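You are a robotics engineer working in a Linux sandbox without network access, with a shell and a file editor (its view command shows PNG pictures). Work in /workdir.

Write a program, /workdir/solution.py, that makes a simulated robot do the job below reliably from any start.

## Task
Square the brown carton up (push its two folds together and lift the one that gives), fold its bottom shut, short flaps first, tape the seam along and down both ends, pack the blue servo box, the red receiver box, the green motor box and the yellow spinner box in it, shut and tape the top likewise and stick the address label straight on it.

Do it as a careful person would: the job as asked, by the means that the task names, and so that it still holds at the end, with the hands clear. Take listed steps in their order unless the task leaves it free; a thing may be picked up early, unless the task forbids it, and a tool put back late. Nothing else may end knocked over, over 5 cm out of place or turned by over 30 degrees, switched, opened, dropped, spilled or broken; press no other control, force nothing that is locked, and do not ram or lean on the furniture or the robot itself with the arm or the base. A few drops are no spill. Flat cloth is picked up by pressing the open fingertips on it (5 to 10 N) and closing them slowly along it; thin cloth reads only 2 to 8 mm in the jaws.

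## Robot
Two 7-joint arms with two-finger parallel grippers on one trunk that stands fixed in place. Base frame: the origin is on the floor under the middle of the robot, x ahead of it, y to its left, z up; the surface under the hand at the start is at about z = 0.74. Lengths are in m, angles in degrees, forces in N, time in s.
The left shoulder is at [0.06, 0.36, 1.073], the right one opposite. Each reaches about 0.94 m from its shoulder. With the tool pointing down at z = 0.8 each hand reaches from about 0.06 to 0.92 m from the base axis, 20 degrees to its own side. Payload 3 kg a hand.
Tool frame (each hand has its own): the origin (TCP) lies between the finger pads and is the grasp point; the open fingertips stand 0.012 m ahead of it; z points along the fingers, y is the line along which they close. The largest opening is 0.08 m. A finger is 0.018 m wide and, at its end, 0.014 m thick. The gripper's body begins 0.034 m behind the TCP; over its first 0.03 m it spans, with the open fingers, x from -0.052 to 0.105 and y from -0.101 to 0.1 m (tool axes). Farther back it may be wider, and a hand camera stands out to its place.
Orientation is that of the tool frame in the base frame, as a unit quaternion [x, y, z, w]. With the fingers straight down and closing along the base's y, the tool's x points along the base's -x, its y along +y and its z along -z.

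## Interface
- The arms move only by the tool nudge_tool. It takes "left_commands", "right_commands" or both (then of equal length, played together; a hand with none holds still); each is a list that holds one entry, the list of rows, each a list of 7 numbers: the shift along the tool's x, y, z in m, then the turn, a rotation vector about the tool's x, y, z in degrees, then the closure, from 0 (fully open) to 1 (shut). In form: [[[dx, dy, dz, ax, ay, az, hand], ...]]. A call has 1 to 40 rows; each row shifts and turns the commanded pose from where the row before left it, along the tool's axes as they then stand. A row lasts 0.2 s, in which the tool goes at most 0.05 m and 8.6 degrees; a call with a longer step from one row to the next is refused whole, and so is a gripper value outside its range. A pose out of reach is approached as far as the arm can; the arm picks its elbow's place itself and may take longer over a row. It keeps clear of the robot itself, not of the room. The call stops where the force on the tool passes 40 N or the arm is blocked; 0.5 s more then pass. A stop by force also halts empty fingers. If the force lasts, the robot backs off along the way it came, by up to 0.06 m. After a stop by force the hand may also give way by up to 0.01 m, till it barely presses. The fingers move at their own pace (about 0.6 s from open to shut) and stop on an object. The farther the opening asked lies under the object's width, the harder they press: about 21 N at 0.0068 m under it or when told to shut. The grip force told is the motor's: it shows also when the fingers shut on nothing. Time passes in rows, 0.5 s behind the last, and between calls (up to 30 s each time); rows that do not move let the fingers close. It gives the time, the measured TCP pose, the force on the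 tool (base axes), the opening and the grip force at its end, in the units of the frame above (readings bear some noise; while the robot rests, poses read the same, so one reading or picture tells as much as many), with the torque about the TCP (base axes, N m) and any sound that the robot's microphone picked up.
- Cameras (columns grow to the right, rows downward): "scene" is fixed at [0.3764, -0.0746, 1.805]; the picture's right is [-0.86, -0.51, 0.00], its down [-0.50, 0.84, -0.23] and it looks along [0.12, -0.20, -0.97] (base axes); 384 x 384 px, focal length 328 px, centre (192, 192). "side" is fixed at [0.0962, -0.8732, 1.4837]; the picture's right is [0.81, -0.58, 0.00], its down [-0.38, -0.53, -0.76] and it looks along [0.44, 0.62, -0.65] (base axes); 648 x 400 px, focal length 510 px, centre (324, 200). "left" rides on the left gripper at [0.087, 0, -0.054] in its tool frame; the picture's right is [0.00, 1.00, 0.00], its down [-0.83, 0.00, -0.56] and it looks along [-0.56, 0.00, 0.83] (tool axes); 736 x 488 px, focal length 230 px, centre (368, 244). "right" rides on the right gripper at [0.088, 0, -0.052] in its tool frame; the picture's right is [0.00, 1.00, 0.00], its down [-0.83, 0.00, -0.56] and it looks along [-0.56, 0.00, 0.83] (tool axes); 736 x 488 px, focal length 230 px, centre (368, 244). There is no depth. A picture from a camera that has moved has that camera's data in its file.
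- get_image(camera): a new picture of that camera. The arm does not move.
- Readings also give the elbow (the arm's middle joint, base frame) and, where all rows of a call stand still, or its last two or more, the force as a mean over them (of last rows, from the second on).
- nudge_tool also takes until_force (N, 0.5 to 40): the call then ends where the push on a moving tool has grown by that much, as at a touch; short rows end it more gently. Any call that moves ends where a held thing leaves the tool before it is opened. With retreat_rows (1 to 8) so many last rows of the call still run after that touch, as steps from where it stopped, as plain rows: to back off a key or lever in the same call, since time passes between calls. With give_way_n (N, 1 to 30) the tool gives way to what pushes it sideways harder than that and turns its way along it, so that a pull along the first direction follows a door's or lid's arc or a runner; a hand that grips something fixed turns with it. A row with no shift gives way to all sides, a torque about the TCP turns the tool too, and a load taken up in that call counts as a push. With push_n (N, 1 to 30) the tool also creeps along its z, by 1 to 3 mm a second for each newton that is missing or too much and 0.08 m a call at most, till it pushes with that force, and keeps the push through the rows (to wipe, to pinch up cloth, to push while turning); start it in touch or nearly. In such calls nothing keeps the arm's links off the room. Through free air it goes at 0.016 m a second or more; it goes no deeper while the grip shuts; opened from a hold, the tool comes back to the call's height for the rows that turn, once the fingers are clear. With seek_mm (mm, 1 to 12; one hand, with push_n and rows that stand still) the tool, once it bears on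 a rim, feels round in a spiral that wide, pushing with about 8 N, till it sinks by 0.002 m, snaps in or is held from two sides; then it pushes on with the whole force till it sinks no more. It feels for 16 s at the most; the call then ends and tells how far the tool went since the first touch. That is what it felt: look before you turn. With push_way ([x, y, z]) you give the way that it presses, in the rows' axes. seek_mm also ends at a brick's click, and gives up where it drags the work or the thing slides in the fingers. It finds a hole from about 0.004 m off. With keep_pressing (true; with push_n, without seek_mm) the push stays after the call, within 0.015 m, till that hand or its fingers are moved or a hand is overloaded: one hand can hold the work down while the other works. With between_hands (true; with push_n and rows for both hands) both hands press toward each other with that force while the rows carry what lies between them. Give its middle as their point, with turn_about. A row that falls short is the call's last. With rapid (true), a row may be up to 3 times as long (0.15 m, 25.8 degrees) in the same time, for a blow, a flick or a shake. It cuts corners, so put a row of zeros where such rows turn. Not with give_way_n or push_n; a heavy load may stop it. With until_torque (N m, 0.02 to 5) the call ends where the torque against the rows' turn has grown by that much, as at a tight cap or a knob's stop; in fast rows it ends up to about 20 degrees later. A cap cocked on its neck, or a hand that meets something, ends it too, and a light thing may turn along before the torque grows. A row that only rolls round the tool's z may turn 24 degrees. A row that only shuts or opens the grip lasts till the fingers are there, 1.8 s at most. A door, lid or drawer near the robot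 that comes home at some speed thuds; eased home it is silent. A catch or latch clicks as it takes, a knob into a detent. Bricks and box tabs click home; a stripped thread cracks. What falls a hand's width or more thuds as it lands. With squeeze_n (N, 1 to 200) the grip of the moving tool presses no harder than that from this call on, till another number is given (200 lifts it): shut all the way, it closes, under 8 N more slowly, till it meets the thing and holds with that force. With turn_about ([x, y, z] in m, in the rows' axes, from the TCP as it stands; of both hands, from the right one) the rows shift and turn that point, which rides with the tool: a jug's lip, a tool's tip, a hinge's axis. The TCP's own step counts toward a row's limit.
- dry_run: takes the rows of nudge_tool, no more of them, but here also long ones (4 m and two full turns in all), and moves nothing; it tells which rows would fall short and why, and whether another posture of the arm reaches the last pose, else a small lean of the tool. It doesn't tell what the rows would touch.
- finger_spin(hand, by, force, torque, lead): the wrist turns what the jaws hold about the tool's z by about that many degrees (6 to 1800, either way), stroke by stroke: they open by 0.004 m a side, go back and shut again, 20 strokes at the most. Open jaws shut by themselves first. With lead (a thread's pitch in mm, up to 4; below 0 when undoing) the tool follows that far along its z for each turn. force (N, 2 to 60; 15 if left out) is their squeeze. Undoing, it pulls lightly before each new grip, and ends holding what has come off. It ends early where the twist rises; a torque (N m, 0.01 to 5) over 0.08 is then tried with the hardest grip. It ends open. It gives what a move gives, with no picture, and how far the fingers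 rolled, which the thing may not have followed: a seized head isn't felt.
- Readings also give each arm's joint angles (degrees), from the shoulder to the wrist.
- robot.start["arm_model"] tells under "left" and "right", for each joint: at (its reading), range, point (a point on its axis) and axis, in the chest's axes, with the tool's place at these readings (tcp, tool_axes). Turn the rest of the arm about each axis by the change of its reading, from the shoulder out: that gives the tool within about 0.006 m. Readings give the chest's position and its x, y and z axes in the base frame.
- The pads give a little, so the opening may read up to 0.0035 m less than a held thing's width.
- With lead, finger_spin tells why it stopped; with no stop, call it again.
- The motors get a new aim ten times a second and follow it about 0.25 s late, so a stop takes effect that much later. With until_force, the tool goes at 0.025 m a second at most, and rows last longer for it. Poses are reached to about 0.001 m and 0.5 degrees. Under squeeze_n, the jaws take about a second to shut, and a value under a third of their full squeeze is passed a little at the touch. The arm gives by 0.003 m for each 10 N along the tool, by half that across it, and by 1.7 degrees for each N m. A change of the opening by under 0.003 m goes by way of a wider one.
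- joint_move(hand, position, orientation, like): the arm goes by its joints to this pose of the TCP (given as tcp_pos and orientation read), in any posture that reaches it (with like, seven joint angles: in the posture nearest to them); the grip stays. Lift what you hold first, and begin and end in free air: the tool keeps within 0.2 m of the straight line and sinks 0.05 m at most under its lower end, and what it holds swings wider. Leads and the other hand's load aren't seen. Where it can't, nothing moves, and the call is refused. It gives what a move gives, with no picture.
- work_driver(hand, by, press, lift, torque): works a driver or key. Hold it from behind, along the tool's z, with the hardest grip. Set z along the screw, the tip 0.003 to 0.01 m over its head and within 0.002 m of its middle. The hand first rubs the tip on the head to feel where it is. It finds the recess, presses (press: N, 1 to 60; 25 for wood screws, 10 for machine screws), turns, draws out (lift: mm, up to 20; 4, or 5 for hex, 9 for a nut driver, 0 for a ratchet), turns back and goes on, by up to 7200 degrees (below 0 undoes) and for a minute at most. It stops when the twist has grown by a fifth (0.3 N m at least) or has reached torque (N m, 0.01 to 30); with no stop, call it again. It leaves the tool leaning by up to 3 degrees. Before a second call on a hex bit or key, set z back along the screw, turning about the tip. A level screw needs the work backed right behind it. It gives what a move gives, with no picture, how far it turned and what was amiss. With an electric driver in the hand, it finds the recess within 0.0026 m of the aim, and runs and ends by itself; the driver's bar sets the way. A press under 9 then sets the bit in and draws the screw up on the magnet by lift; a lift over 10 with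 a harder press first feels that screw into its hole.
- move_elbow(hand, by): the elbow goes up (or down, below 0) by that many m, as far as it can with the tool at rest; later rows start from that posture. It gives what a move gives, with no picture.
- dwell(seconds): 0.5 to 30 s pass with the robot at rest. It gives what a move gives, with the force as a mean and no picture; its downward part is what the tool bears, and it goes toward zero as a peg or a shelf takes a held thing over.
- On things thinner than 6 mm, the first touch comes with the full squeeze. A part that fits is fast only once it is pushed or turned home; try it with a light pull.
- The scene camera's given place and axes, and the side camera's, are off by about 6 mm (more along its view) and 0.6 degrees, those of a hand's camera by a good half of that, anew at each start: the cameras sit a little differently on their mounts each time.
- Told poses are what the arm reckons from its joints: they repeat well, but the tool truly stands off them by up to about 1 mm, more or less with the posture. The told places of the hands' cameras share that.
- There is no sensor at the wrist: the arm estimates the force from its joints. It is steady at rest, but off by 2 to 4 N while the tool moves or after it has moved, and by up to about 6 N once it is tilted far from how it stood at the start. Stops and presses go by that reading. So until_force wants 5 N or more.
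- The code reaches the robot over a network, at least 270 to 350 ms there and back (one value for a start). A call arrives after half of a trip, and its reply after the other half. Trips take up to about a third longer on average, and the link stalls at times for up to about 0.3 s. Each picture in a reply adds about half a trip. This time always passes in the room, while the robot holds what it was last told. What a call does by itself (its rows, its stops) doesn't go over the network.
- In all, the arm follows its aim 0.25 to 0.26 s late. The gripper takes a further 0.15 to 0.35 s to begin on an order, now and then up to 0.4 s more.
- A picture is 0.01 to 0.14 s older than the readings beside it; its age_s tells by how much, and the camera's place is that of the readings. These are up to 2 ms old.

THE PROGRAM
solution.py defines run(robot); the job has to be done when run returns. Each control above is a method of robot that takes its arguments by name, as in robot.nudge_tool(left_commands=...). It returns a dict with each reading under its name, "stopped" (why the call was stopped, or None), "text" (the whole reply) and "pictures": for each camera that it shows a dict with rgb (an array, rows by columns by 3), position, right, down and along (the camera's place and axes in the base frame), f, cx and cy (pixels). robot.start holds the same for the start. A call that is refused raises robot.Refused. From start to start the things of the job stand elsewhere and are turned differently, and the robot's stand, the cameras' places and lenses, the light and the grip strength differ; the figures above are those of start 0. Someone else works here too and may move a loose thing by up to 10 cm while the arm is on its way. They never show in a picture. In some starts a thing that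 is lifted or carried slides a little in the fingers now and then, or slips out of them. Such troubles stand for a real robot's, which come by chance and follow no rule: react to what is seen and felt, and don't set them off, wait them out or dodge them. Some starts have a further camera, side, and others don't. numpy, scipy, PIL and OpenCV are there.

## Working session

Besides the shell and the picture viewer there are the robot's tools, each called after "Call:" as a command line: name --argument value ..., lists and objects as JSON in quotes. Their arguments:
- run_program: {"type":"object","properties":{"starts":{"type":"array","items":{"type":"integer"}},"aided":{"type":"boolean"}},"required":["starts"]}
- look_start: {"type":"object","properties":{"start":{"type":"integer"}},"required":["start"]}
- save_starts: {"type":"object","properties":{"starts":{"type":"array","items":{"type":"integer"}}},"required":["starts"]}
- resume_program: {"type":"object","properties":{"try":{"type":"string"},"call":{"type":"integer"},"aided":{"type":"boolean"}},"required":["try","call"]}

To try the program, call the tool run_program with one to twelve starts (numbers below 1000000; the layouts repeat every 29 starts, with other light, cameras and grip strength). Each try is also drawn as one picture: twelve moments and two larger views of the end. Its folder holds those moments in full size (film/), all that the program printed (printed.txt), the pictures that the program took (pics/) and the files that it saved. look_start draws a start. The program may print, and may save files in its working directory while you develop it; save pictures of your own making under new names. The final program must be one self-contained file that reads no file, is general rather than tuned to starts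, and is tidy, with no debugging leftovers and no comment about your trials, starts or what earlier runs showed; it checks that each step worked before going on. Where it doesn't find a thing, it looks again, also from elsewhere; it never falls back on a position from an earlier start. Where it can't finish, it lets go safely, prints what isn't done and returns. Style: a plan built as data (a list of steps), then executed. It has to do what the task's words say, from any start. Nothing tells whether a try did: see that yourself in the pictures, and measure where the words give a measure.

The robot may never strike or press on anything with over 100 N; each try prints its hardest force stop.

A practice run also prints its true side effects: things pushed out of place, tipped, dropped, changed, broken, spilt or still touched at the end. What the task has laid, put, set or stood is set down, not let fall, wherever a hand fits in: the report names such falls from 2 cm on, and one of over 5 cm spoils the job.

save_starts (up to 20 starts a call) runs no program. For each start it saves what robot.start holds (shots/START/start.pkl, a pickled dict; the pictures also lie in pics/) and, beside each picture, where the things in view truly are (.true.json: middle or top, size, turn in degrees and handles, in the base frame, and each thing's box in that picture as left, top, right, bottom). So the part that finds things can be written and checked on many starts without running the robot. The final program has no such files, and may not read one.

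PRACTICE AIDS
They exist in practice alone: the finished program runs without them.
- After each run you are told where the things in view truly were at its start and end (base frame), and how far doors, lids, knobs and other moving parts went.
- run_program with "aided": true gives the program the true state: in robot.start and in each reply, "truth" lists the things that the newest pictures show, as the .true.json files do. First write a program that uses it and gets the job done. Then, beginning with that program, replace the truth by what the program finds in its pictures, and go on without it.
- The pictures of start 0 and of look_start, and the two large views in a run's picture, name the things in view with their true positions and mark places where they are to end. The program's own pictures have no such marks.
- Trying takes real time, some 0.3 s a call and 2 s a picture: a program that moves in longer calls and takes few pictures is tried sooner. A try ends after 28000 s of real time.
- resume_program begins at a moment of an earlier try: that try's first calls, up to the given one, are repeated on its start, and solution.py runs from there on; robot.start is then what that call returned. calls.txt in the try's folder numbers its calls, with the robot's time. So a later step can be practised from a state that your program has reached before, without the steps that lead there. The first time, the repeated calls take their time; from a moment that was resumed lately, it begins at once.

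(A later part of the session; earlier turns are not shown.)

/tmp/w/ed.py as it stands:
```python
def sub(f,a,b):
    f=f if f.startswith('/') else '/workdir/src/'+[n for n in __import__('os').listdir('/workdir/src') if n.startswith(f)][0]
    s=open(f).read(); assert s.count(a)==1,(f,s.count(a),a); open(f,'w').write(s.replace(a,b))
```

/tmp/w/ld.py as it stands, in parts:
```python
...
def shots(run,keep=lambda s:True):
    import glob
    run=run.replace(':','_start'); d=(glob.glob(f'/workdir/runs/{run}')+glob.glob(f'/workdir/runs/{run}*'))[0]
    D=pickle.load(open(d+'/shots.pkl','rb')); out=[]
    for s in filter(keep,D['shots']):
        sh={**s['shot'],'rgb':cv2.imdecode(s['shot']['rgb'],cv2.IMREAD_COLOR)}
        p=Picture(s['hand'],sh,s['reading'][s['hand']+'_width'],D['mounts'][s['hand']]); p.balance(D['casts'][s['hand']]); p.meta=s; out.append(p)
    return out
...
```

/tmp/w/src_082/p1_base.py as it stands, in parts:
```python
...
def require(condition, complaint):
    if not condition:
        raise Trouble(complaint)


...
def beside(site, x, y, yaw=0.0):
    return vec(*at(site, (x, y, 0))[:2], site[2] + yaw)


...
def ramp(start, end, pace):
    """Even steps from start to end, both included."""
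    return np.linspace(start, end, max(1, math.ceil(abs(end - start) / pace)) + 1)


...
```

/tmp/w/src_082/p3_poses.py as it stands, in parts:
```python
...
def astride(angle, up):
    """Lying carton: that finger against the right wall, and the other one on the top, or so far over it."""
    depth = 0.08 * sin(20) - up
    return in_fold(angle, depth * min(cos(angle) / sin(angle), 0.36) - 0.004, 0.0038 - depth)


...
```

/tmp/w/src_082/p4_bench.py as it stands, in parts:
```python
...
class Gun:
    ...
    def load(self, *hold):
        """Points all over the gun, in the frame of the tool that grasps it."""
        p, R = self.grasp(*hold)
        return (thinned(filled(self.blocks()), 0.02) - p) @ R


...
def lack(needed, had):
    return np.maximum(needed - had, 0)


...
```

```bash
cd /workdir; cat src/p4*.py
```

```text
# ---------------------------------------------------------------- the things

class Carton:
    """Where the carton is and how it stands: lying (middle None) with its wall's angle, or upright with its flaps'."""

    def __init__(self, site, middle, angles, skew=0.0):
        self.site, self.middle, self.angles, self.skew = vec(*site), middle, vec(*angles), skew

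    def top(self):
        """The height of the shut flaps."""
        return self.middle + HEIGHT + CARD

    def shape(self, *angles):
        return tube_shape(angles[0]) if self.middle is None else upright_shape(self.middle, *angles)

    def pieces(self):
        return [at(self.site, piece) for piece in self.shape(*self.angles, self.skew)]

    def solids(self):
        if self.middle is None:
            corners = np.vstack(self.shape(*self.angles))
            return [Solid(at(self.site, block(corners.min(axis=0), corners.max(axis=0))))]
        return [Solid(piece) for piece in self.pieces()]

    def fitted(self, pictures, values, leeway, **options):
        """The carton fitted to the pictures from these values on, and the share of its outline that agrees."""
        spread = SITE_SPREAD + (leeway,) * len(self.angles) + (2,)
        values, support = fit(pictures, "card", standing(self.shape), values, spread, **options)
        return Carton(values[:3], self.middle, values[3:-1], values[-1]), support

    def values(self):
        return vec(*self.site, *self.angles, self.skew)

    def refit(self, pictures):
        """The carton as the pictures show it near its site, with any angles."""
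        choices = np.arange(2, 120, 8) if self.middle is None else np.arange(-110, 91, 10)
        model, values = standing(self.shape), self.fitted(pictures, self.values(), 5)[0].values()
        for index in range(3, len(values) - 1):
            trials = [np.where(np.arange(len(values)) == index, angle, values) for angle in (values[index], *choices)]
            values = max(trials, key=lambda trial: overlap(pictures, "card", model(trial)) - 2 * abs(trial - values).sum())
        return self.fitted(pictures, values, 10)

    def seek(self, pictures, reach=0.14):
        """The same, if it may have been moved."""
        found, (x, y, yaw) = self.refit(pictures), self.site
        others = [(2,), (30,), (60,), (88,)] if self.middle is None else [found[0].angles]
        for angles in [self.angles] + others:
            if found[1] < 0.55:
                region = x - reach, x + reach, y - reach, y + reach
                site = search(pictures, "card", self.shape(*angles), yaw + np.arange(-84, 85, 6), region)[0]
                found = max(found, Carton(site, self.middle, angles).refit(pictures), key=lambda entry: entry[1])
        return found


Grasp = namedtuple("Grasp", "shortfall hand quarter tilt askew")


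class Box:
    """A box, with its size as it stands and the height that it stands on."""

    def __init__(self, site, size, base=TABLE):
        self.site, self.size, self.base = vec(*site), size, base

    def corners(self):
        return at(self.site, box_shape(self.size, self.base)[0])

    def solids(self):
        return [Solid(self.corners())]

    def pose(self, grasp, askew=0):
        R = turn(Z, self.site[2] + 90 * grasp.quarter + askew) @ DOWN @ turn(Y, grasp.tilt)
        return vec(*self.site[:2], self.base + self.size[2] - 0.001), R

    def width(self, grasp):
        return self.size[1 - grasp.quarter % 2]

    def opening(self, grasp):
        return min(self.width(grasp) + 0.022, 0.08)


class Gun:
    """The tape gun. Unless it lies on its proper side, its side plate makes the fingers take it farther out."""

    def __init__(self, site, lie=GUN_LIES[0]):
        self.site, self.lie = vec(*site), lie
        self.quarter = round(lie[0] / 90)
        self.out = 0.016 if self.quarter else 0.0

    def middle(self):
        return beside(self.site, -0.14, 0.05)

    def pieces(self):
        return [at(self.site, piece) for piece in gun_shape(*self.lie)]

    def blocks(self):
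        parts = [block((-x, -y, -0.029), (x, y, 0.029)) + GUN_ROLL for x, y in ((0.055, 0.03), (0.03, 0.055))]
        parts += [block((-0.07, -0.013, -0.029), (0.013, 0.03, 0.029)), block(*GUN_HANDLE)]
        return [at(self.site, lying(part, *self.lie)) for part in parts]

    def solids(self):
        return [Solid(corners) for corners in self.blocks()]

    def grasp(self, backward=0, out=0.0, tilt=0):
        """The hand's pose on the handle, so far out toward its end. Its camera is over that end at 0 and over the roll at 180."""
        axes = turn(Y, self.lie[1]) @ turn(X, wrap(self.lie[0], 90))
        point = lying(GUN_GRASP - X * (self.out + out), *self.lie) + axes[:, 2] * GRASP_OFFSET
        return placed(self.site, [(point, axes @ turn(Z, backward) @ DOWN @ turn(Y, tilt))])[0]

    def drawn(self, pivot, x, y, yaw):
        """The gun, turned about a point and shifted."""
        return Gun(beside((pivot[0] + x, pivot[1] + y, yaw), *self.site[:2] - pivot[:2], self.site[2]), self.lie)

    def load(self, *hold):
        """Points all over the gun, in the frame of the tool that grasps it."""
        p, R = self.grasp(*hold)
        return (thinned(filled(self.blocks()), 0.02) - p) @ R


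class Feeder:
    def __init__(self, site):
        self.site = vec(*site)

    def solids(self):
        label = block((-LABEL[0] / 2, -0.046, LABEL_Z - 0.006), (LABEL[0] / 2, 0.046, LABEL_Z + 0.002))
        return [Solid(at(self.site, corners)) for corners in (block(*FEEDER), label)]


# ---------------------------------------------------------------- where to work

ELBOW_ROOM = 0.012
PACKING_TILTS, ANY_TILTS = (22, 12, 30), (10, 0, 22, -12, 34, 46)


def filled(pieces):
    """Points all over the pieces."""
    return np.vstack([a + (b - a) * np.linspace(0, 1, 2 + int(np.linalg.norm(b - a) / 0.025))[:, None]
                      for piece in pieces for a, b in itertools.combinations(piece, 2)])


def thinned(points, pitch=0.012):
    return points[np.unique(np.round(points / pitch), axis=0, return_index=True)[1]]


def lack(needed, had):
    return np.maximum(needed - had, 0)


class Stage:
    """The room that the hands and the carton need at one place of work, in the carton's frame."""

    def __init__(self, wish, footing, pieces, pairs=(), left=(), right=()):
        self.wish, self.footing = vec(*wish), footing
        self.poses = {"left": [*left, *(pair[0] for pair in pairs)], "right": [*right, *(pair[1] for pair in pairs)]}
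        points = np.vstack([filled(pieces)] + [hand_points(pose) for hand in HANDS for pose in self.poses[hand]])
        self.points = thinned(points[(points[:, 2] < TABLE + 0.11) | (points[:, 0] > 0.16)])

    def costs(self, bench, sites):
        """How unfit each of these sites, all of one yaw, is for the work."""
        shifts, yaw = (sites * (1, 1, 0))[:, None], (0, 0, sites[0, 2])
        points = at(yaw, self.points) + shifts
        room = clearance(points, bench.fixtures())
        cost = 3 * lack(0.02, room) + 12 * lack(0.006, room) + 4 * lack(bench.front + self.footing, sites[:, 0])
        for hand in HANDS:
            p, R = map(np.array, zip(*placed(yaw, self.poses[hand])))
            cost += 8 * lack(strain(hand, p + shifts, R).max(axis=1), 0)
        for box in bench.boxes.values():
            cost += 0.012 * (clearance(points, box.solids()) < ELBOW_ROOM)
        return cost + np.linalg.norm((sites - self.wish) * (0.5, 1, 0.002), axis=1)

    def cost(self, bench, site):
        return self.costs(bench, vec(*site)[None])[0]

    def best_site(self, bench, extra=lambda sites: 0):
        grids = [self.wish + plane(ramp(-0.09, 0.09, 0.01), ramp(-0.09, 0.06, 0.01), yaw).reshape(-1, 3) for yaw in (-10, -5, 0, 5, 10)]
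        return np.vstack(grids)[np.argmin(np.concatenate([self.costs(bench, sites) + extra(sites) for sites in grids]))]


def tape_poses(top):
    return [taping(LENGTH + 0.022, top - 0.055, 112), taping(LENGTH, top, 110), taping(-LENGTH - 0.01, top, 20),
            taping(-LENGTH - 0.01, top - 0.055, 20), taping(-LENGTH - 0.05, top - 0.055, 55)]


def stages():
    """The places where the carton is opened, where its bottom is shut, where it is packed, and labelled."""
    high, low = ON_FLAPS + HEIGHT + CARD, ON_BOTTOM + HEIGHT + CARD
    return {
        "lying": Stage((0.53, -0.3, 0), 0.09, tube_shape(2) + tube_shape(90) + tube_shape(135),
                       [(backstop(angle, -0.012), in_fold(angle, -0.012)) for angle in (2, 24, 60, 90)]
                       + [clamp(TABLE + 0.108, LENGTH + out, 35, 0) for out in (0, 0.03)]),
        "bottom up": Stage((0.565, -0.31, 0), 0.115, [np.vstack([ring(0.135, z) for z in (TABLE, high)])],
                           [clamp(ON_FLAPS, LENGTH + 0.03, 15, 90), placed((0, 0, 90), on_short_flaps(-25)),
                            on_long_flaps(ON_FLAPS, -25), clamp(ON_FLAPS - 0.015, WIDTH + 0.02, 35, -90),
                            clamp(ON_FLAPS - 0.015, WIDTH, 35, -90)],
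                           [over_seam(high, 0), beside_seam(high, 0)], tape_poses(high)),
        "top up": Stage((0.545, -0.315, 0), 0.105, upright_shape(ON_BOTTOM, -60, -25, -125, -125),
                        [clamp(ON_BOTTOM + 0.015, WIDTH + out, 28, 90) for out in (0, 0.03)]
                        + [in_long_flaps(-125), on_long_flaps(ON_BOTTOM, -78)],
                        [on_rim(0), over_seam(low, 0), beside_seam(low, 0)], tape_poses(low) + [on_short_flap(X, -30)]),
        "label": Stage((0.56, -0.31, 0), 0.08, upright_shape(ON_BOTTOM, 90, 90, 90, 90), [],
                       [on_label(0.015, 0), on_label(0.1, 0)], [laying(angle) for angle in (51, 13)]),
    }


class Bench:
    """What is known of the table and the things on it."""

    def __init__(self, front, mat, leaflet):
        self.front, self.mat, self.leaflet = front, mat, leaflet
        self.feeder = self.gun = None
        self.boxes, self.misses = {}, []

    def area(self):
        return self.front, self.front + 0.52, self.mat - 0.85, self.mat - 0.015

    def fixtures(self, gun=True):
        leaflet = Solid(block((0, -0.8, 0), (0.1, -0.2, 0.3)) @ turn(Y, 30).T + vec(self.leaflet, 0, TABLE))
        kit = Solid(block((0, self.mat - 1.2, TABLE), (1.2, self.mat - 0.88, TABLE + 0.075)))
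        return [leaflet, kit] + self.feeder.solids() + (self.gun.solids() if gun else [])

    def solids(self, but=None):
        """Everything on the table except the carton and the named thing."""
        return self.fixtures(but != "gun") + [box.solids()[0] for name, box in self.boxes.items() if name != but]

    def shortfall(self, hand, pose, opening, solids):
        """What a hand lacks in room and reach to come to a pose on a box, and a lesser cost for comfort."""
        cloths = Solid(block((0, self.mat + 0.025, TABLE), (1.2, 0.6, TABLE + 0.085)))
        way = pose, backed(pose, 0.03), backed(pose, 0.075), moved(backed(pose, 0.075), Z * 0.05)
        points, twist = np.vstack([hand_points(station, opening) for station in way]), wrist_turn(hand, pose)
        room, from_cloths = min(clearance(points, solids), points[:, 2].min() - TABLE), clearance(points, [cloths])
        missed = sum(other == hand and np.linalg.norm(p - pose[0]) < 0.012 and np.linalg.norm(between(R, pose[1])) < 0.4
                     for other, (p, R) in self.misses)
        return (lack(0.005, room) + lack(strain(hand, *pose), 0.012) + 0.001 * lack(twist, 138) + 0.1 * lack(-0.01, from_cloths)
                + 0.02 * missed,
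                0.1 * lack(0.015, min(room, from_cloths)) + 3e-6 * twist)

    def best_grasp(self, box, solids, tilts=ANY_TILTS, hands=HANDS):
        """The grasp with most room and easiest reach."""
        ranked = []
        for choice in itertools.product(hands, range(4), tilts, (0, -12, 12)):
            grasp = Grasp(0, *choice)
            shortfall, cost = self.shortfall(grasp.hand, box.pose(grasp, grasp.askew), box.opening(grasp), solids)
            cost += 2e-5 * (abs(grasp.tilt - tilts[0]) + 4 * abs(grasp.askew)) + 0.02 * box.width(grasp) + 5e-4 * (grasp.hand == "left")
            ranked.append((shortfall + cost, grasp._replace(shortfall=shortfall)))
        return min(ranked)[1]

    def packing_grasp(self, box, solids):
        return self.best_grasp(box, solids, PACKING_TILTS, ["right"])

    def slide(self, start, goal):
        """The sites through which the flat carton is best drawn from one site to another."""
        points, fixtures = thinned(filled(tube_shape(2))), self.fixtures()
        first, last = beside(start, 0, -0.075), beside(goal, 0, -0.075)
        ways = [np.vstack([np.linspace(first, first + (last - first) * shares + vec(*detour, 0), 7),
                           np.linspace(first + (last - first) * shares + vec(*detour, 0), last, 7)[1:]])
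                for shares in ((0.5, 0.5, 0.5), (0.7, 0.7, 0.1), (0.1, 0.1, 0.9), (1, 0, 0.5), (0, 1, 0.5))
                for detour in ((0, 0), (-0.025, 0), (0, 0.02), (0, -0.02))]

        def cost(way):
            room = clearance(np.array([at(beside(site, 0, 0.075), points) for site in way]), fixtures)
            return np.sum(lack(0.015, room)) + 0.05 * np.linalg.norm(np.diff(way[:, :2], axis=0), axis=1).sum()

        return [beside(site, 0, 0.075) for site in min(ways, key=cost)]

    def spot_for(self, name, grasp, busy, carton):
        """The box put down anew, out of the busy points, where it can be taken from beside the carton's solids."""
        box, solids = self.boxes[name], self.solids(name)
        on_gun = hand_points(self.gun.grasp(), 0.075)
        busy = np.vstack([busy, on_gun[on_gun[:, 2] < TABLE + 0.075]])
        grid = plane(ramp(self.front + 0.045, 0.84, 0.015), ramp(self.mat - 0.78, self.mat - 0.04, 0.015), TABLE + 0.02).reshape(-1, 3)
        room = np.minimum(clearance(grid[:, None], solids), cKDTree(busy[:, :2]).query(grid[:, :2])[0])
        costs = (6 * lack(0.06, room) + 0.3 * np.linalg.norm(grid[:, :2] - box.site[:2], axis=1)
                 + 6 * lack(strain(grasp.hand, grid, DOWN), 0.03))
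        ranked = []
        for index, heading in itertools.product(np.argsort(costs)[:90], (0, 90, 180, -90)):
            there = Box((*grid[index, :2], heading - 90 * grasp.quarter), box.size)
            shortfall = (self.shortfall(grasp.hand, there.pose(grasp), box.opening(grasp), solids)[0]
                         + lack(0.014, clearance(busy, there.solids())) + lack(0.012, clearance(filled([there.corners()]), solids)))
            ranked.append((costs[index] + 30 * shortfall + 1e-4 * abs(wrap(there.site[2] - box.site[2])), there))
        ranked = sorted(ranked, key=lambda entry: entry[0])[:30]
        return min(ranked, key=lambda entry: entry[0] + 20 * self.packing_grasp(entry[1], solids + carton).shortfall)[1]

    def gun_hold(self, gun, carton, holds=((0,), (180,))):
        """Of these ways to grasp the gun, the one that lacks least, after what it lacks."""
        solids = self.solids("gun") + carton + gun.solids()[:-1]
        ranked = [(round(self.shortfall("right", gun.grasp(*hold), GUN_OPENING, solids)[0], 3), hold) for hold in holds]
        return min(ranked, key=lambda entry: entry[0])

    def gun_drag(self, hold, carton):
        """The gun all along the way on which a hand with this hold draws it into the open."""
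        pivot, solids = self.gun.grasp(*hold)[0], self.solids("gun") + carton
        ways = [[self.gun.drawn(pivot, x * k, y * k, yaw * k ** 2) for k in np.arange(1, 7) / 6]
                for x in ramp(-0.1, 0.1, 0.05) for y in ramp(0.12, -0.24, 0.06) for yaw in ramp(-60, 60, 30)]
        load = self.gun.load(*hold)

        def cost(way):
            poses = [gun.grasp(*hold) for gun in way]
            room = clearance(np.array([np.vstack([load @ R.T + p, hand_points((p, R))]) for p, R in poses]), solids)
            return (lack(0.01, room).sum() + lack(self.front + 0.06, way[-1].middle()[0]) + 0.01 * gap(way[-1].site, self.gun.site)
                    + 3 * self.gun_hold(way[-1], carton)[0] + 3 * self.gun_hold(way[-1], carton, [hold])[0])

        return min(ways, key=cost)

    def gun_way(self, first, last, load, carton):
        """The right hand's way with the gun, no higher than the table and the things on it demand."""
        solids = self.solids("gun") + carton + [Solid(block((0, -2, 0), (2, 2, TABLE)))]
        way, levels = [within_reach("right", pose) for pose in blend("right", first, last, 20)], TABLE + np.arange(0.03, 0.5, 0.01)

        def lowest(p, R):
            points = np.vstack([load @ R.T, hand_points((0, R), 0.02)]) + p * (1, 1, 0)
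            return levels[clearance(points + levels[:, None, None] * Z, solids) < 0.03].max(initial=levels[0]) + 0.01

        heights = vec(first[0][2], *(lowest(*pose) for pose in way[1:-1]), last[0][2])
        apart = np.abs(np.subtract.outer(range(len(way)), range(len(way))))
        heights = np.max(heights - 0.03 * lack(apart, 1), axis=1)
        return [(vec(*p[:2], z), R) for (p, R), z in zip(way, heights)] + [last]
```

```bash
cd /tmp/w; grep -E "^\[(9[1-9]|10[0-3])\]" /workdir/runs/082_start44/log.txt | sed 's/STOP.*##/STOP ##/' | cut -c1-220; for s in 30 33 34 52 55 56; do grep -E "square_up:163[346]" /workdir/runs/082_start$s/log.txt | sed 's/ q[-0-9,]*//g' | cut -c1-200; grep -B3 "==== 4" /workdir/runs/082_start$s/log.txt | grep SEE; done; tail -n +120 /workdir/runs/082_start44/log.txt | grep -A14 "==== 4" | sed 's/ q[-0-9,]* / /g' | cut -c1-200 | tail -16
```

```text
[91] nudge square_up:1634 t233 |R 526,-372,895 F-2,-6,12 w80.0 q-11,6,5,141,30,41,-33 ## C[520,-292,742 y-87 t0] Bw=93 Lw=87 Rw=87 
[92] nudge square_up:1635 t236 |L 506,-25,958 F1,-1,0 w0.0 q-31,28,69,131,-8,22,-49 ## C[521,-292,742 y-87 t0] Bw=92 Lw=88 Rw=88 
[93] nudge square_up:1636 t241 |R 524,-311,875 F2,0,4 w80.0 q-7,8,9,142,35,36,-31 STOP ## C[521,-295,742 y-87 t0] Bw=61 Lw=119 Rw=119 
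[94] nudge let_go:1988 t243 |L 507,-26,958 F0,-0,-0 w0.0 q-31,28,69,131,-8,22,-49 |R 524,-312,875 F1,0,4 w80.0 q-7,8,9,142,35,36,-31
[95] nudge draw_off:1979 t244 |L 507,-25,958 F0,-0,-1 w12.1 q-31,28,69,131,-8,22,-49
[96] nudge draw_off:1981 t246 |L 506,-14,995 F-1,0,-2 w12.1 q-41,25,79,131,-4,26,-51
[97] nudge draw_off:1981 t247 |R 525,-321,912 F0,-1,1 w80.0 q-8,3,8,142,32,41,-28 ## C[519,-244,742 y-87 t0] Bw=91 Lw=89 Rw=89 
[98] nudge draw_off:1982 t252 |L 349,350,1101 F1,-2,-1 w12.1 q-134,62,146,155,-30,83,32 ## C[517,-232,742 y-87 t0] Bw=96 Lw=84 Rw=84 
[99] joint draw_off:1982 t258 |L 350,350,1100 F-1,1,-1 w12.1 q1,-50,1,157,1,73,1 |R 524,-321,912 F2,-1,0 w80.0 q-8,3,8,142,32,41,-28 ## C[516,-227,742 y-87 t0] Bw=98 Lw=82 Rw=82 
[100] nudge draw_off:1982 t261 |R 448,-620,1100 F1,-0,2 w80.0 q-25,-15,-8,131,-3,64,-32 ## C[516,-226,742 y-87 t0] Bw=112 Rw=68 
[101] joint draw_off:1982 t262 |L 350,350,1100 F-1,-0,-0 w12.1 q1,-50,1,157,1,73,1 |R 450,-620,1100 F1,-1,1 w80.0 q-33,-15,-1,131,-0,64,-33
[102] nudge see_carton:1440 t268 |L 478,-237,969 F-0,1,-0 w80.0 q35,36,25,87,-16,53,-5 |R 569,-462,970 F0,0,1 w80.0 q-16,5,3,128,8,52,-130 ## Lw=68 
[60] nudge square_up:1633 t180 |L 518,-184,759 F0,3,-1 w0.0 |R 520,-406,894 F-2,-2,1 w79.8 ## C[521,-304,742 y-90 t0] Bw=102 Lw=78 Rw=78 
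[61] nudge square_up:1634 t182 |R 520,-392,894 F-4,-4,13 w80.1 ## C[522,-310,742 y-90 t0] Bw=93 Lw=87 Rw=87 
[63] nudge square_up:1636 t191 |R 520,-327,850 F-3,-1,7 w80.1 ## C[520,-332,742 y-90 t0] Bw=45 Lw=135 Rw=135 
   SEE 519,-301 y0.2 a26 sk0 q0.60 err -2.2,-1.0 y0.2 true 24
[112] nudge square_up:1633 t281 |L 526,-192,759 F1,4,-0 w0.0 |R 536,-414,895 F0,-3,-0 w79.9 ## C[531,-313,742 y-87 t0] Bw=102 Lw=78 Rw=78 
[113] nudge square_up:1634 t283 |R 535,-399,895 F-2,-7,12 w79.9 ## C[532,-320,742 y-88 t0] Bw=92 Lw=88 Rw=88 
[115] nudge square_up:1636 t292 |R 532,-335,851 F-0,-2,6 w79.9 ## C[531,-342,742 y-88 t0] Bw=45 Lw=135 Rw=135 
   SEE 531,-310 y2.4 a25 sk0 q0.69 err -0.0,-0.5 y0.4 true 24
[56] nudge square_up:1633 t150 |L 528,-143,759 F2,2,-2 w0.0 |R 560,-362,895 F-0,-5,1 w80.0 ## C[545,-263,742 y-81 t0] Bw=102 Lw=78 Rw=78 
[57] nudge square_up:1634 t151 |R 558,-348,894 F-2,-8,12 w80.0 ## C[547,-270,742 y-81 t0] Bw=92 Lw=88 Rw=88 
[59] nudge square_up:1636 t160 |R 549,-284,851 F-2,-1,8 w80.0 ## C[548,-290,742 y-82 t0] Bw=45 Lw=135 Rw=135 
   SEE 545,-260 y8.4 a25 sk0 q0.55 err 0.4,-0.7 y0.4 true 24
[129] nudge square_up:1633 t316 |L 505,-183,760 F-0,2,1 w0.0 |R 514,-405,895 F-1,-3,2 w79.7 ## C[509,-304,742 y-88 t0] Bw=101 Lw=79 Rw=79 
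[130] nudge square_up:1634 t318 |R 515,-390,895 F-3,-5,14 w80.0 ## C[510,-314,742 y-88 t0] Bw=90 Lw=90 Rw=90 
[132] nudge square_up:1636 t327 |R 511,-326,851 F-3,-1,9 w79.6 ## C[510,-331,742 y-87 t0] Bw=45 Lw=135 Rw=135 
   SEE 510,-301 y2.6 a26 sk0 q0.57 err -0.3,-1.4 y0.6 true 24
[56] nudge square_up:1633 t148 |L 453,-194,760 F-2,-1,0 w0.0 |R 472,-416,895 F0,-4,0 w80.1 ## C[463,-314,742 y-85 t0] Bw=102 Lw=78 Rw=78 
[57] nudge square_up:1634 t150 |R 472,-402,895 F-0,-7,14 w80.1 ## C[464,-321,742 y-85 t0] Bw=93 Lw=87 Rw=87 
[59] nudge square_up:1636 t158 |R 466,-337,851 F-2,-1,7 w79.8 ## C[465,-343,742 y-85 t0] Bw=45 Lw=135 Rw=135 
   SEE 463,-312 y5.1 a24 sk0 q0.71 err 1.0,-1.3 y0.1 true 24
[82] nudge square_up:1633 t197 |L 500,-135,759 F0,2,0 w0.0 |R 502,-358,895 F0,-2,1 w80.0 ## C[502,-255,742 y-89 t0] Bw=102 Lw=78 Rw=78 
[83] nudge square_up:1634 t199 |R 502,-344,894 F-1,-6,13 w80.0 ## C[502,-260,742 y-89 t0] Bw=94 Lw=86 Rw=86 
[85] nudge square_up:1636 t207 |R 501,-278,850 F1,-1,7 w80.0 ## C[501,-284,742 y-89 t0] Bw=45 Lw=135 Rw=135 
   SEE 501,-253 y0.5 a25 sk0 q0.72 err -1.0,-1.3 y-0.5 true 24
==== 4 square it up after call 123 cpu 59
[124] nudge take_folds:1597 t326 |L 510,-98,860 F0,1,-0 w0.0 |R 525,-372,989 F1,1,2 w80.0 q-10,-5,3,138,25,54,-26
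   FIT card 514,-228 2.7 q0.60 d -3,1 -0.3
[127] nudge take_folds:1599 t328 |L 511,-97,767 F-1,2,0 w0.0 |R 526,-373,898 F2,-0,1 w80.0 q-10,5,4,140,30,41,-33
[128] nudge take_folds:1600 t331 |L 512,-111,760 F-1,0,0 w0.0 |R 525,-355,890 F2,-1,1 w80.0 ## C[517,-230,742 y-87 t0] 
[129] nudge square_up:1633 t333 |L 512,-111,759 F-1,0,1 w0.0 |R 523,-332,895 F0,-1,1 w80.0 ## C[516,-232,742 y-87 t0] Bw=102 Lw=78 Rw=78 
[130] nudge square_up:1634 t334 |R 523,-317,895 F-2,-4,14 w80.0 ## C[518,-244,742 y-87 t0] Bw=89 Lw=91 Rw=91 
[131] nudge square_up:1635 t338 |L 504,29,958 F-2,-0,-1 w0.0 q-38,16,72,136,19,23,-72
[132] nudge square_up:1636 t343 |R 520,-254,851 F-0,-2,8 w80.0 ## C[517,-261,742 y-87 t0] Bw=45 Lw=135 Rw=135 
[133] dwell square_up:1637 t347 |L 504,28,958 F-2,1,-1 w0.0 |R 520,-254,851 F0,-1,9 w80.0 q-5,12,15,142,37,29,-26
[134] nudge square_up:1639 t352 |R 524,-352,961 F2,0,1 w80.0 ## C[516,-249,742 y-87 t0] Bw=91 Lw=89 Rw=89 
[135] nudge see_carton:1440 t358 |L 474,-144,1029 F-1,-1,1 w79.7 |R 564,-367,1031 F2,0,1 w80.0 q-9,-2,5,127,12,61,-122
   SEE 515,-250 y1.6 a90 sk0 q0.61 err -1.0,-0.6 y-1.4 true 89
   peak 15 
==== 5 stand it bottom up after call 137 cpu 60
```

```bash
cd /workdir; cat src/p1*.py
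```

```text
"""Square a flat carton up, tape its bottom, pack it, tape its top and label it.

The hands' cameras find each thing by fitting its outline. Every motion is laid out in the
frame of the thing that it works on; the places of work are chosen for reach and clearance.
PLAN, at the end, lists the steps. Each step looks, acts and checks, and is tried again if
its check fails.
"""
import contextlib
import itertools
import math
from collections import namedtuple

import cv2
import numpy as np
from scipy.optimize import least_squares
from scipy.spatial import cKDTree
from scipy.spatial.transform import Rotation

X, Y, Z = np.eye(3)
HANDS = ("left", "right")
SHOULDER = {"left": np.array([0.06, 0.36, 1.073]), "right": np.array([0.06, -0.36, 1.073])}
TABLE = 0.74

# The carton: half length and width to the walls' middles, and heights over its middle.
LENGTH, WIDTH, HEIGHT, CARD, FLAP = 0.1067, 0.0767, 0.0505, 0.002, 0.075
SHORT_HINGE = 0.047
ON_FLAPS, ON_BOTTOM = TABLE + HEIGHT + FLAP + 0.0005, TABLE + HEIGHT + 0.0015
FLOOR = TABLE + 0.007
TUBE = HEIGHT + FLAP

BOXES = {
    "blue": (0.045, 0.060, 0.028),
    "red": (0.042, 0.065, 0.024),
    "green": (0.048, 0.055, 0.040),
    "yellow": (0.040, 0.055, 0.036),
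}

# The label and its feeder, about the label's middle, x pointing into the feeder.
LABEL, LABEL_Z = (0.114, 0.076), TABLE + 0.075
FEEDER = ((-0.026, -0.059, TABLE), (0.082, 0.059, TABLE + 0.072))

# The tape gun about its roller, x pointing away from the handle and y toward the roll.
GUN_ROLL, ROLL = np.array([-0.105, 0.06, 0]), 0.0535
GUN_HANDLE = ((-0.2935, 0.0233, -0.016), (-0.1655, 0.0432, 0.015))
GUN_GRASP, GRASP_OFFSET, GUN_OPENING = np.array([-0.187, 0.033, 0]), 0.008, 0.056
# How it lies, as (roll, pitch, height of the roller): on its proper side, on the other one, or on its back.
GUN_LIES = (0, 0, TABLE + 0.029), (-184, -3, TABLE + 0.027), (-90, -21.5, TABLE + 0.148)


class Trouble(Exception):
    """A motion or a check failed."""


class OutOfReach(Trouble):
    """An arm fell short of a pose."""


def require(condition, complaint):
    if not condition:
        raise Trouble(complaint)


# ---------------------------------------------------------------- geometry
# A pose is (position, rotation matrix). A site is (x, y, yaw in degrees) on the table.

def vec(*values):
    return np.array(values, float)


def unit(v):
    return np.asarray(v, float) / np.linalg.norm(v)


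def sin(degrees):
    return math.sin(math.radians(degrees))


def cos(degrees):
    return math.cos(math.radians(degrees))


def wrap(degrees, period=360):
    return (degrees + period / 2) % period - period / 2


def spin(rotation_vector):
    return cv2.Rodrigues(np.array(rotation_vector, float))[0]


def turn(axis, degrees):
    return spin(unit(axis) * math.radians(degrees))


def between(first, second):
    """The rotation vector from one orientation to another, in the first one's axes."""
    return Rotation.from_matrix(first.T @ second).as_rotvec()


def frame(z, x):
    z = unit(z)
    x = unit(x - z * np.dot(x, z))
    return np.column_stack([x, np.cross(z, x), z])


DOWN = frame(-Z, -X)


def lean(toward, degrees, camera_side):
    """Fingers down, but pointing so many degrees toward a level direction."""
    return turn(np.cross(toward, Z), degrees) @ frame(-Z, camera_side)


def at(site, points):
    """Points of a site's frame in the base frame."""
    return np.asarray(points) @ turn(Z, site[2]).T + vec(site[0], site[1], 0)


def placed(site, poses):
    return [(at(site, p), turn(Z, site[2]) @ R) for p, R in poses]


def beside(site, x, y, yaw=0.0):
    return vec(*at(site, (x, y, 0))[:2], site[2] + yaw)


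def gap(site, other):
    return np.linalg.norm(np.subtract(site, other) * (1, 1, 0.002))


def moved(pose, shift):
    return pose[0] + shift, pose[1]


def backed(pose, distance):
    return moved(pose, -distance * pose[1][:, 2])


def allow_for(slide, pose):
    """The pose that brings a held thing to the same place after it has slid in the fingers."""
    x, z, degrees = slide
    R = pose[1] @ turn(Y, -degrees)
    return pose[0] - R @ vec(x, 0, z), R


def ramp(start, end, pace):
    """Even steps from start to end, both included."""
    return np.linspace(start, end, max(1, math.ceil(abs(end - start) / pace)) + 1)


def swing_twist(hand, pose):
    """An orientation as a tilt and a turn about the vertical, on the side that the wrist can take."""
    p, R = pose
    axis = np.cross(-Z, R[:, 2])
    swing = axis * math.atan2(np.linalg.norm(axis), -R[2, 2]) / max(np.linalg.norm(axis), 1e-9)
    level = spin(-swing) @ R @ DOWN.T
    middle = wrist_middle(hand, pose)
    return swing, middle + wrap(math.degrees(math.atan2(level[1, 0], level[0, 0])) - middle)


def wrist_turn(hand, pose):
    return abs(swing_twist(hand, pose)[1] - wrist_middle(hand, pose))


def wrist_middle(hand, pose):
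    x, y, _ = pose[0] - 0.21 * pose[1][:, 2] - SHOULDER[hand]
    return math.degrees(math.atan2(y, x)) + 45


def blend(hand, first, last, count=10):
    (swing0, twist0), (swing1, twist1) = swing_twist(hand, first), swing_twist(hand, last)
    return [(first[0] + (last[0] - first[0]) * k,
             spin(swing0 + (swing1 - swing0) * k) @ turn(Z, twist0 + (twist1 - twist0) * k) @ DOWN)
            for k in np.linspace(0, 1, count + 1)]


def strain(hand, p, R):
    """By how much poses lie beyond the arm's easy reach, or too near its shoulder."""
    along = R[..., 2]
    wrist = p - 0.2104 * along - SHOULDER[hand]
    distance = np.linalg.norm(wrist, axis=-1)
    ahead = np.sum(wrist * along, axis=-1)
    stretch = np.hypot(ahead, np.sqrt(np.maximum(distance ** 2 - ahead ** 2, 0)) - 0.088)
    return np.maximum(stretch - 0.69, 0.28 - distance)


def within_reach(hand, pose, slack=0.0):
    """The pose, drawn toward the shoulder as far as the arm needs."""
    back = unit((SHOULDER[hand] - pose[0] + 0.21 * pose[1][:, 2]) * (1, 1, 0))
    while slack < strain(hand, *pose) > strain(hand, *moved(pose, back * 0.005)):
        pose = moved(pose, back * 0.005)
    return pose


# ---------------------------------------------------------------- clearance

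def block(low, high):
    return np.array(list(itertools.product(*zip(low, high))), float)


def lattice(low, high, pitch=0.022):
    return np.array(list(itertools.product(*(ramp(a, b, pitch) for a, b in zip(low, high)))))


def ring(radius, z, count=12):
    return np.array([(radius * cos(a), radius * sin(a), z) for a in np.arange(count) * 360 / count])


HAND_BODY = np.vstack([
    lattice((-0.017, -0.104, -0.1), (0.017, 0.104, -0.035), 0.035),
    lattice((-0.032, -0.06, -0.1), (0.032, 0.06, -0.035), 0.04),
    lattice((-0.055, -0.016, -0.083), (-0.032, 0.016, -0.047), 0.04),
    [(x, y, z) for x, z in ((0.098, -0.048), (0.113, -0.071), (0.09, -0.086), (0.07, -0.06)) for y in (-0.014, 0.014)],
    ring(0.045, -0.11), ring(0.07, -0.15), ring(0.055, -0.2), ring(0.055, -0.26),
])


def hand_points(pose, opening=0.0):
    fingers = [(x, side * (opening / 2 + out), z) for x in (-0.009, 0.009) for side in (-1, 1)
               for out, z in ((0, 0.012), (0.015, 0.012), (0.02, -0.012), (0.026, -0.034))]
    return np.vstack([HAND_BODY, fingers]) @ pose[1].T + pose[0]


class Solid:
    """A block that things keep clear of."""

    def __init__(self, corners):
        edges = corners[[4, 2, 1]] - corners[0]
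        self.middle, self.half = corners.mean(axis=0), np.linalg.norm(edges, axis=1) / 2
        self.axes = edges.T / (2 * self.half)

    def distance(self, points):
        over = np.abs((points - self.middle) @ self.axes) - self.half
        return np.linalg.norm(np.maximum(over, 0), axis=-1) + np.minimum(over.max(axis=-1), 0)


def clearance(points, solids):
    """The least distance of a cloud of points, or of each in a stack of clouds, from the solids."""
    return np.min([solid.distance(points).min(axis=-1) for solid in solids], axis=0)


# ---------------------------------------------------------------- the arms

class Arms:
    """Moves the hands through poses given in the base frame."""

    def __init__(self, robot):
        self.robot, self.reading = robot, robot.start
        self.opening = {hand: robot.start[hand + "_width"] for hand in HANDS}
        self.aim = {hand: self.pose(hand) for hand in HANDS}

    def pose(self, hand):
        return vec(*self.reading[hand + "_tcp_pos"]), Rotation.from_quat(self.reading[hand + "_orientation"]).as_matrix()

    def force(self, hand):
        return vec(*self.reading[hand + "_contact_force"])

    def width(self, hand):
        return self.reading[hand + "_width"]

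    def wait(self, seconds):
        self.reading = self.robot.dwell(seconds=seconds)

    def move(self, left=None, right=None, pace=0.04, degrees=8.0, **options):
        """Go through the poses, both hands in step. Tells whether a touch ended the move."""
        ways = {hand: [self.aim[hand], *way] for hand, way in zip(HANDS, (left, right)) if way}
        rows = {hand: [] for hand in ways}
        for legs in zip(*(zip(way, way[1:]) for way in ways.values())):
            turns = [between(a[1], b[1]) for a, b in legs]
            count = math.ceil(max(1, *(np.linalg.norm(b[0] - a[0]) / pace - 1e-6 for a, b in legs),
                                  *(math.degrees(np.linalg.norm(t)) / degrees - 1e-6 for t in turns)))
            for hand, (a, b), t in zip(ways, legs, turns):
                rows[hand] += [(a[0] + (b[0] - a[0]) * k, a[1] @ spin(t * k)) for k in np.arange(1, count + 1) / count]
        total = len(next(iter(rows.values())))
        size = math.ceil(total / math.ceil(total / 40))
        return any(self.play({hand: rows[hand][i:i + size] for hand in rows}, options) for i in range(0, total, size))

    def play(self, rows, options):
        commands = {}
        for hand, poses in rows.items():
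            closure = float(np.clip(1 - self.opening[hand] / 0.08, 0, 1))
            commands[hand + "_commands"] = [[
                [*map(float, a[1].T @ (b[0] - a[0])), *map(float, np.degrees(between(a[1], b[1]))), closure]
                for a, b in zip([self.aim[hand], *poses], poses)]]
        self.reading = self.robot.nudge_tool(**commands, **options)
        stop = self.reading["stopped"] or next((s for s in self.reading["text"].split("\n") if "out of reach" in s), None)
        if stop is None:
            self.aim.update({hand: poses[-1] for hand, poses in rows.items()})
            return False
        self.aim.update({hand: self.pose(hand) for hand in (HANDS if self.reading["stopped"] else rows)})
        if not self.reading["stopped"]:
            raise OutOfReach(stop)
        require("until_force" in options, stop)
        return True

    def pair(self, site, pairs, **options):
        """Move both hands through (left, right) poses of a site's frame."""
        return self.move(*(placed(site, way) for way in zip(*pairs)), **options)

    def go(self, hand, *poses, **options):
        return self.move(**{hand: poses}, **options)

    def shift(self, hand, *shifts, **options):
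        return self.go(hand, *(moved(self.aim[hand], s) for s in shifts), **options)

    def grip(self, hand, opening):
        self.opening[hand] = opening
        self.go(hand, self.aim[hand])
        return self.width(hand)

    def travel(self, ceiling, left=None, right=None, tries=3, **options):
        """Rise till the whole hand is over the ceiling, cross over, and sink to the pose."""
        ways = {}
        for hand, goal in zip(HANDS, (left, right)):
            if goal is not None:
                way = [moved(pose, Z * max(0.0, ceiling - hand_points(pose)[:, 2].min())) for pose in blend(hand, self.aim[hand], goal)]
                slacks = [0.012] + [0.0] * (len(way) - 2) + [0.012]
                ways[hand] = [within_reach(hand, pose, slack) for pose, slack in zip(way, slacks)] + [goal]
        try:
            self.move(**ways, **{"pace": 0.048, "degrees": 8.4, **options})
        except OutOfReach:
            if tries == 1:
                raise
            self.travel(ceiling, left, right, tries - 1, **options)

    def take_posture(self, hand, pose, joints):
        """In free air: go to the pose in the posture nearest to these joint angles."""
        self.reading = self.robot.joint_move(hand=hand, position=pose[0].tolist(), like=list(joints),
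                                             orientation=Rotation.from_matrix(pose[1]).as_quat().tolist())
        self.aim[hand] = self.pose(hand) if self.reading["stopped"] else pose
        require(not self.reading["stopped"], self.reading["stopped"])

    def settle(self):
        """With empty hands at rest: draw the sum of all the rows toward the measured poses."""
        for hand in HANDS:
            (p, R), (measured, axes) = self.aim[hand], self.pose(hand)
            self.aim[hand] = (p + measured) / 2, R @ spin(between(R, axes) / 2)
```

```bash
cd /tmp/w; cat > e1.py <<'E'
from ed import sub
sub('p6', '''        upright = beside(site, 0, -0.024)
''', '''        upright = beside(site, 0, -0.01)
''')
sub('p6', "[astride(96, up) for up in (0.003, -0.001, -0.006)]", "[astride(90, up) for up in (0.003, -0.001, -0.006)]")
sub('p6', "for a in ramp(96, 135, 2)]", "for a in ramp(90, 135, 2)]")
sub('p6', "        if self.carton.angles[0] > 22:\n            return\n        arms, site, up", "        if self.carton.angles[0] > 15:\n            return\n        arms, site, up")
sub('p6', 'require(self.carton.angles[0] > 22, "the fold didn\'t give")', 'require(self.carton.angles[0] > 15, "the fold didn\'t give")')
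sub('p4', '''            return np.sum(lack(0.015, room)) + 0.05 * np.linalg.norm(np.diff(way[:, :2], axis=0), axis=1).sum()
''', '''            length = np.linalg.norm(np.diff(way[:, :2], axis=0), axis=1).sum()
            return np.sum(lack(0.015, room)) + 0.05 * length + 0.2 * lack(0.003 * abs(goal[2] - start[2]), length)
''')
sub('p4', '''"""The sites through which the flat carton is best drawn from one site to another."""''', '''"""The sites through which the flat carton is best drawn from one site to another. It turns only while it slides."""''')
E
python3 e1.py; cd /workdir; grep -E "^====|TROUBLE|TAPE|BAD" runs/074_start31/log.txt | cut -c1-140 | tail -42; grep -E "^====|TROUBLE|TAPE|BAD" runs/074_start56/log.txt | cut -c1-170 | grep -B1 -E "TROUBLE|TAPE"; cat src/p5*.py
```

```text
==== 3 square the carton up after call 161 cpu 45
==== 4 stand it bottom up after call 177 cpu 45
==== 5 fold the bottom's short flaps after call 189 cpu 46
==== 6 turn it lengthwise after call 198 cpu 46
==== 7 fold the bottom's long flaps after call 208 cpu 46
==== 8 tape the bottom after call 217 cpu 47
   TAPE [1. 1. 1.]
==== 9 have the tape gun back in its place after call 293 cpu 52
==== 10 turn the carton over after call 293 cpu 52
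==== 11 spread the top's long flaps after call 307 cpu 52
==== 12 spread the top's short flaps after call 316 cpu 53
==== 13 pack the blue servo box after call 332 cpu 53
==== 14 pack the red receiver box after call 348 cpu 53
==== 15 pack the green motor box after call 364 cpu 54
   TROUBLE Trouble("the green box isn't gripped")
==== 99 find the things again after call 370 cpu 54
==== 15 pack the green motor box after call 397 cpu 57
   TROUBLE Trouble("the green box isn't gripped")
==== 99 find the things again after call 403 cpu 57
==== 15 pack the green motor box after call 430 cpu 59
==== 16 pack the yellow spinner box after call 459 cpu 62
==== 17 fold the top's short flaps after call 475 cpu 62
==== 18 fold the top's long flaps after call 495 cpu 63
==== 19 tape the top after call 505 cpu 63
   TAPE [1. 1. 0.]
   TROUBLE Trouble("the tape doesn't cover the seam and both ends")
==== 99 find the things again after call 570 cpu 66
==== 19 tape the top after call 592 cpu 67
   TAPE [1. 1. 0.]
   TAPE [1. 1. 0.]
   TROUBLE Trouble("the tape doesn't cover the seam and both ends")
==== 99 find the things again after call 661 cpu 71
==== 19 tape the top after call 683 cpu 72
   TAPE [1. 1. 0.]
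   TAPE [1. 1. 0.]
   TROUBLE Trouble("the tape doesn't cover the seam and both ends")
==== 99 find the things again after call 752 cpu 75
==== 19 tape the top after call 774 cpu 76
   TAPE [1. 1. 0.]
   TAPE [1. 1. 0.]
   TROUBLE Trouble("the tape doesn't cover the seam and both ends")
==== 99 let go after call 843 cpu 79
==== 3 square the carton up after call 50 cpu 23
   TROUBLE Trouble('stopped in row 8 (right hand): the force on the tool passed its limit at 43 N (the readings are from after the stop); the commanded pose is n
--
==== 8 tape the bottom after call 141 cpu 28
   TAPE [0.76 0.   0.  ]
   TROUBLE Trouble("the tape doesn't cover the seam and both ends")
--
==== 8 tape the bottom after call 228 cpu 36
   TAPE [0.76 0.   0.  ]
   TAPE [1.  0.5 1. ]
   TROUBLE Trouble("the tape doesn't cover the seam and both ends")
--
==== 8 tape the bottom after call 319 cpu 44
   TAPE [1.  0.4 1. ]
   TAPE [1. 1. 1.]
--
==== 14 pack the red receiver box after call 443 cpu 50
   TROUBLE Trouble('the hand met something at the red box')
--
==== 17 fold the top's short flaps after call 536 cpu 57
   TROUBLE OutOfReach('right hand out of reach, approached as far as the arm can: row 20 (row 20: the arm would meet the other arm; short by 0.005 m and 0.0 degr
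--
==== 19 tape the top after call 598 cpu 59
   TAPE [1. 1. 1.]


# ---------------------------------------------------------------- finding things

SURVEY = [
    (view((0.45, 0.02, 1.15), (0.72, -0.06, TABLE), 80), view((0.44, -0.5, 1.15), (0.66, -0.5, TABLE), 90)),
    (view((0.42, 0.08, 1.02), (0.78, -0.2, TABLE), 52), view((0.44, -0.62, 1.02), (0.82, -0.42, TABLE), 118)),
    (view((0.58, 0.06, 1.08), (0.64, 0.01, TABLE), 55), view((0.6, -0.6, 1.08), (0.65, -0.57, TABLE), 125)),
    (view((0.66, 0.13, 1.12), (0.66, -0.17, TABLE), 0), view((0.58, -0.66, 1.12), (0.58, -0.38, TABLE), 180)),
]
SITE_SPREAD = (0.02, 0.02, 20)


class Eyes:
    """The cameras on the hands."""

    def __init__(self, robot, arms):
        self.robot, self.arms = robot, arms
        self.mounts, self.casts = {hand: np.zeros(6) for hand in HANDS}, {}

    def look(self, *hands, hiding=True):
        """Pictures by these hands' cameras; what the other hand may cover is left out."""
        pictures = [Picture(hand, self.robot.get_image(camera=hand)["pictures"][hand], self.arms.width(hand), self.mounts[hand])
                    for hand in hands]
        for picture in pictures if self.casts else ():
            other = HANDS[picture.hand == "left"]
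            points = hand_points(self.arms.pose(other), self.arms.width(other))
            ahead = points[(points - picture.eye) @ picture.axes[:, 2] > 0.02]
            picture.hide([ahead] if hiding and len(ahead) else [])
            picture.balance(self.casts[picture.hand])
        return pictures

    def survey(self, ceiling):
        """Pictures of the whole table. The first survey also calibrates the cameras."""
        pictures = []
        self.arms.opening.update(left=0.08, right=0.08)
        for pair in SURVEY:
            self.arms.travel(ceiling, *pair)
            pictures += self.look(*HANDS)
        if not self.casts:
            self.mounts = calibrate(pictures)
            for picture in pictures:
                picture.correct(self.mounts[picture.hand])
            self.casts = {hand: table_cast([p for p in pictures if p.hand == hand]) for hand in HANDS}
            for picture in pictures:
                picture.balance(self.casts[picture.hand])
        return pictures

    def slide_of(self, picture, kind, corners, bend):
        """How a thing has slid in the right hand, as (x, z, turn about y), and the support.

        Its corners are given in the tool's frame. It may also have bent or twisted about the axis bend.
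        """
        p, R = self.arms.pose("right")

        def model(values):
            x, z, pitch, y, bent = values
            return [p + (corners @ (turn(Y, pitch) @ turn(bend, bent)).T + vec(x, y, z)) @ R.T]

        values, support = fit([picture], kind, model, np.zeros(5), (0.006, 0.005, 5, 0.001, 2), (24, 16, 12, 8, 5, 3, 3))
        return values[:3], support


def likeliest(candidates, enough=1.0):
    """Of (thing, support) pairs the best supported one, or the first that has enough."""
    best = None, -1.0
    for candidate in candidates:
        best = max(best, candidate, key=lambda entry: entry[1])
        if best[1] >= enough:
            break
    return best


def find(pictures, kind, pieces, yaws, region, turns=(0,), count=1, **options):
    """Fits of a rigid shape, each as (site, support)."""
    return [fit(pictures, kind, standing(lambda: pieces), site + Z * extra, SITE_SPREAD, **options)
            for site in search(pictures, kind, pieces, yaws, region, count) for extra in turns]


def find_gun(pictures, bench):
    """The gun on its proper side, or else in any way that it may have fallen."""
    def fits(lie, region, seen):
        return [(Gun(site, lie), support) for site, support in find(seen, "gun", gun_shape(*lie), np.arange(-180, 180, 6), region, count=2)]

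    def tilted(gun):
        values, support = fit(pictures, "gun", standing(gun_shape), (*gun.site, *gun.lie), SITE_SPREAD + (6, 6, 0.015))
        return Gun(values[:3], values[3:]), support - 0.08

    usual = bench.front + 0.05, bench.front + 0.65, -1.0, -0.35
    best = likeliest(fits(GUN_LIES[0], usual, [picture for picture in pictures if picture.hand == "right"]))
    if best[1] >= 0.6:
        return best
    anywhere = bench.front - 0.1, bench.front + 0.65, -1.0, bench.mat - 0.22
    found = [entry for lie in GUN_LIES for entry in fits(lie, anywhere, pictures)]
    return likeliest([best] + found + [tilted(gun) for gun, _ in found])


def find_feeder(pictures, bench):
    """The feeder, at the site of its label."""
    region, fits = (bench.front + 0.1, bench.front + 0.6, -0.35, bench.mat), []
    for site, support in find(pictures, "dark", feeder_shape(), np.arange(-45, 46, 6), region, (-30, 0, 30), 3):
        site, more = find_label(pictures, site)
        fits.append((Feeder(site), (support + more) / 2))
    return likeliest(fits)


def find_flat(pictures, bench):
    site, support = find(pictures, "card", tube_shape(2), np.arange(-90, 90, 6), bench.area())[0]
    return Carton(site, None, [2]), support


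def find_box(pictures, name, region, bases):
    """A box that stands on any of its faces, at one of these heights."""
    def fits(size, base):
        site, support = likeliest(find(pictures, name, box_shape(size, base), np.arange(0, 180, 15), region,
                                       range(0, 180, 30), 3, reaches=(6, 4, 3, 3)))
        return Box(site, size, base), support - 0.05 * (size != BOXES[name])

    a, b, c = BOXES[name]
    return likeliest((fits(size, base) for base in bases for size in ((a, b, c), (c, b, a), (a, c, b))), 0.65)


def find_label(pictures, site, z=LABEL_Z - 0.001, leeway=1):
    """The label near a site, lying flat at a height."""
    return fit(pictures, "paper", standing(lambda: label_shape(z)), site, leeway * vec(0.004, 0.004, 2), np.repeat((6 * leeway, 4, 3), 2))


def tape_cover(pictures, carton):
    """The taped share of the seam, and of the upper part of the near and the far wall."""
    end, top = LENGTH + CARD, carton.top()

    def share(views, line):
        points = at(carton.site, line + vec(-0.055, -0.008, 0.008, 0.055)[:, None, None] * Y)
        browns = [sample([picture], "brown", points) for picture in views]
        return np.mean(np.max([np.min(b[1:3], axis=0) - np.mean(b[::3], axis=0) for b in browns], axis=0) > 0.13)

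    walls = [share([p for p in pictures if side * (p.eye[0] - carton.site[0]) > end],
                   np.linspace((side * end, 0, top - 0.01), (side * end, 0, top - 0.035), 10)) for side in (-1, 1)]
    return [share(pictures, np.linspace((0.008 - end, 0, top), (end - 0.008, 0, top), 50)), *walls]
```

```bash
cd /tmp/w; cat m2.py | head -30; grep -n "get_i\|TAPE" /workdir/runs/074_start31/log.txt | awk -F'[][]' '$2>560 && $2<600' | cut -c1-100; python3 - <<'E'
import pickle
for r,lo,hi in (('31',560,600),('56',200,400)):
    S=pickle.load(open(f'/workdir/runs/074_start{r}/shots.pkl','rb'))['shots']
    print(r,[(s['n'],s['hand'],s['who'][:10]) for s in S if lo<s['n']<hi and 'is_taped' in s['who'] or lo<s['n']<hi and 'listc' in s['who']])
E
```

```text
import sys,pickle,glob,cv2,numpy as np
# m2.py cols scale run:start:n[:x0,y0,x1,y1] ...
cols=int(sys.argv[1]); sc=float(sys.argv[2]); ims=[]; C={}
for a in sys.argv[3:]:
    r,s,n,*crop=a.split(':'); d=glob.glob(f'/workdir/runs/{r}_start{s}')+glob.glob(f'/workdir/runs/{r}_start{s}_*'); d=d[0]
    if d not in C: C[d]=pickle.load(open(d+'/shots.pkl','rb'))
    x=next(x for x in C[d]['shots'] if x['n']==int(n)); im=cv2.imdecode(x['shot']['rgb'],cv2.IMREAD_COLOR)[...,::-1].copy()
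    if crop: x0,y0,x1,y1=map(int,crop[0].split(',')); im=im[y0:y1,x0:x1]
    im=cv2.resize(im,None,fx=sc,fy=sc,interpolation=cv2.INTER_AREA if sc<1 else cv2.INTER_CUBIC)
    cv2.putText(im,f'{s}:{n}',(5,18),0,0.6,(255,0,255),2); ims.append(im)
while len(ims)%cols: ims.append(ims[0]*0)
cv2.imwrite('/tmp/w/o.png',np.vstack([np.hstack(ims[i:i+cols]) for i in range(0,len(ims),cols)]))
31 [(568, 'left', 'is_taped:1'), (570, 'right', 'is_taped:1'), (594, 'left', 'is_taped:1'), (596, 'right', 'is_taped:1')]
56 [(204, 'left', 'is_taped:1'), (206, 'right', 'is_taped:1'), (230, 'left', 'is_taped:1'), (232, 'right', 'is_taped:1'), (295, 'left', 'is_taped:1'), (297, 'right', 'is_taped:1'), (321, 'left', 'is_taped:1'), (323, 'right', 'is_taped:1'), (386, 'left', 'is_taped:1'), (388, 'right', 'is_taped:1')]
```

```bash
cd /tmp/w; python3 m2.py 2 1.0 074:31:568:118,40,618,400 074:31:570:118,40,618,400 074:56:204:118,40,618,400 074:56:206:118,40,618,400 074:56:295:118,40,618,400 074:56:297:118,40,618,400
```

```text
(no output)
```

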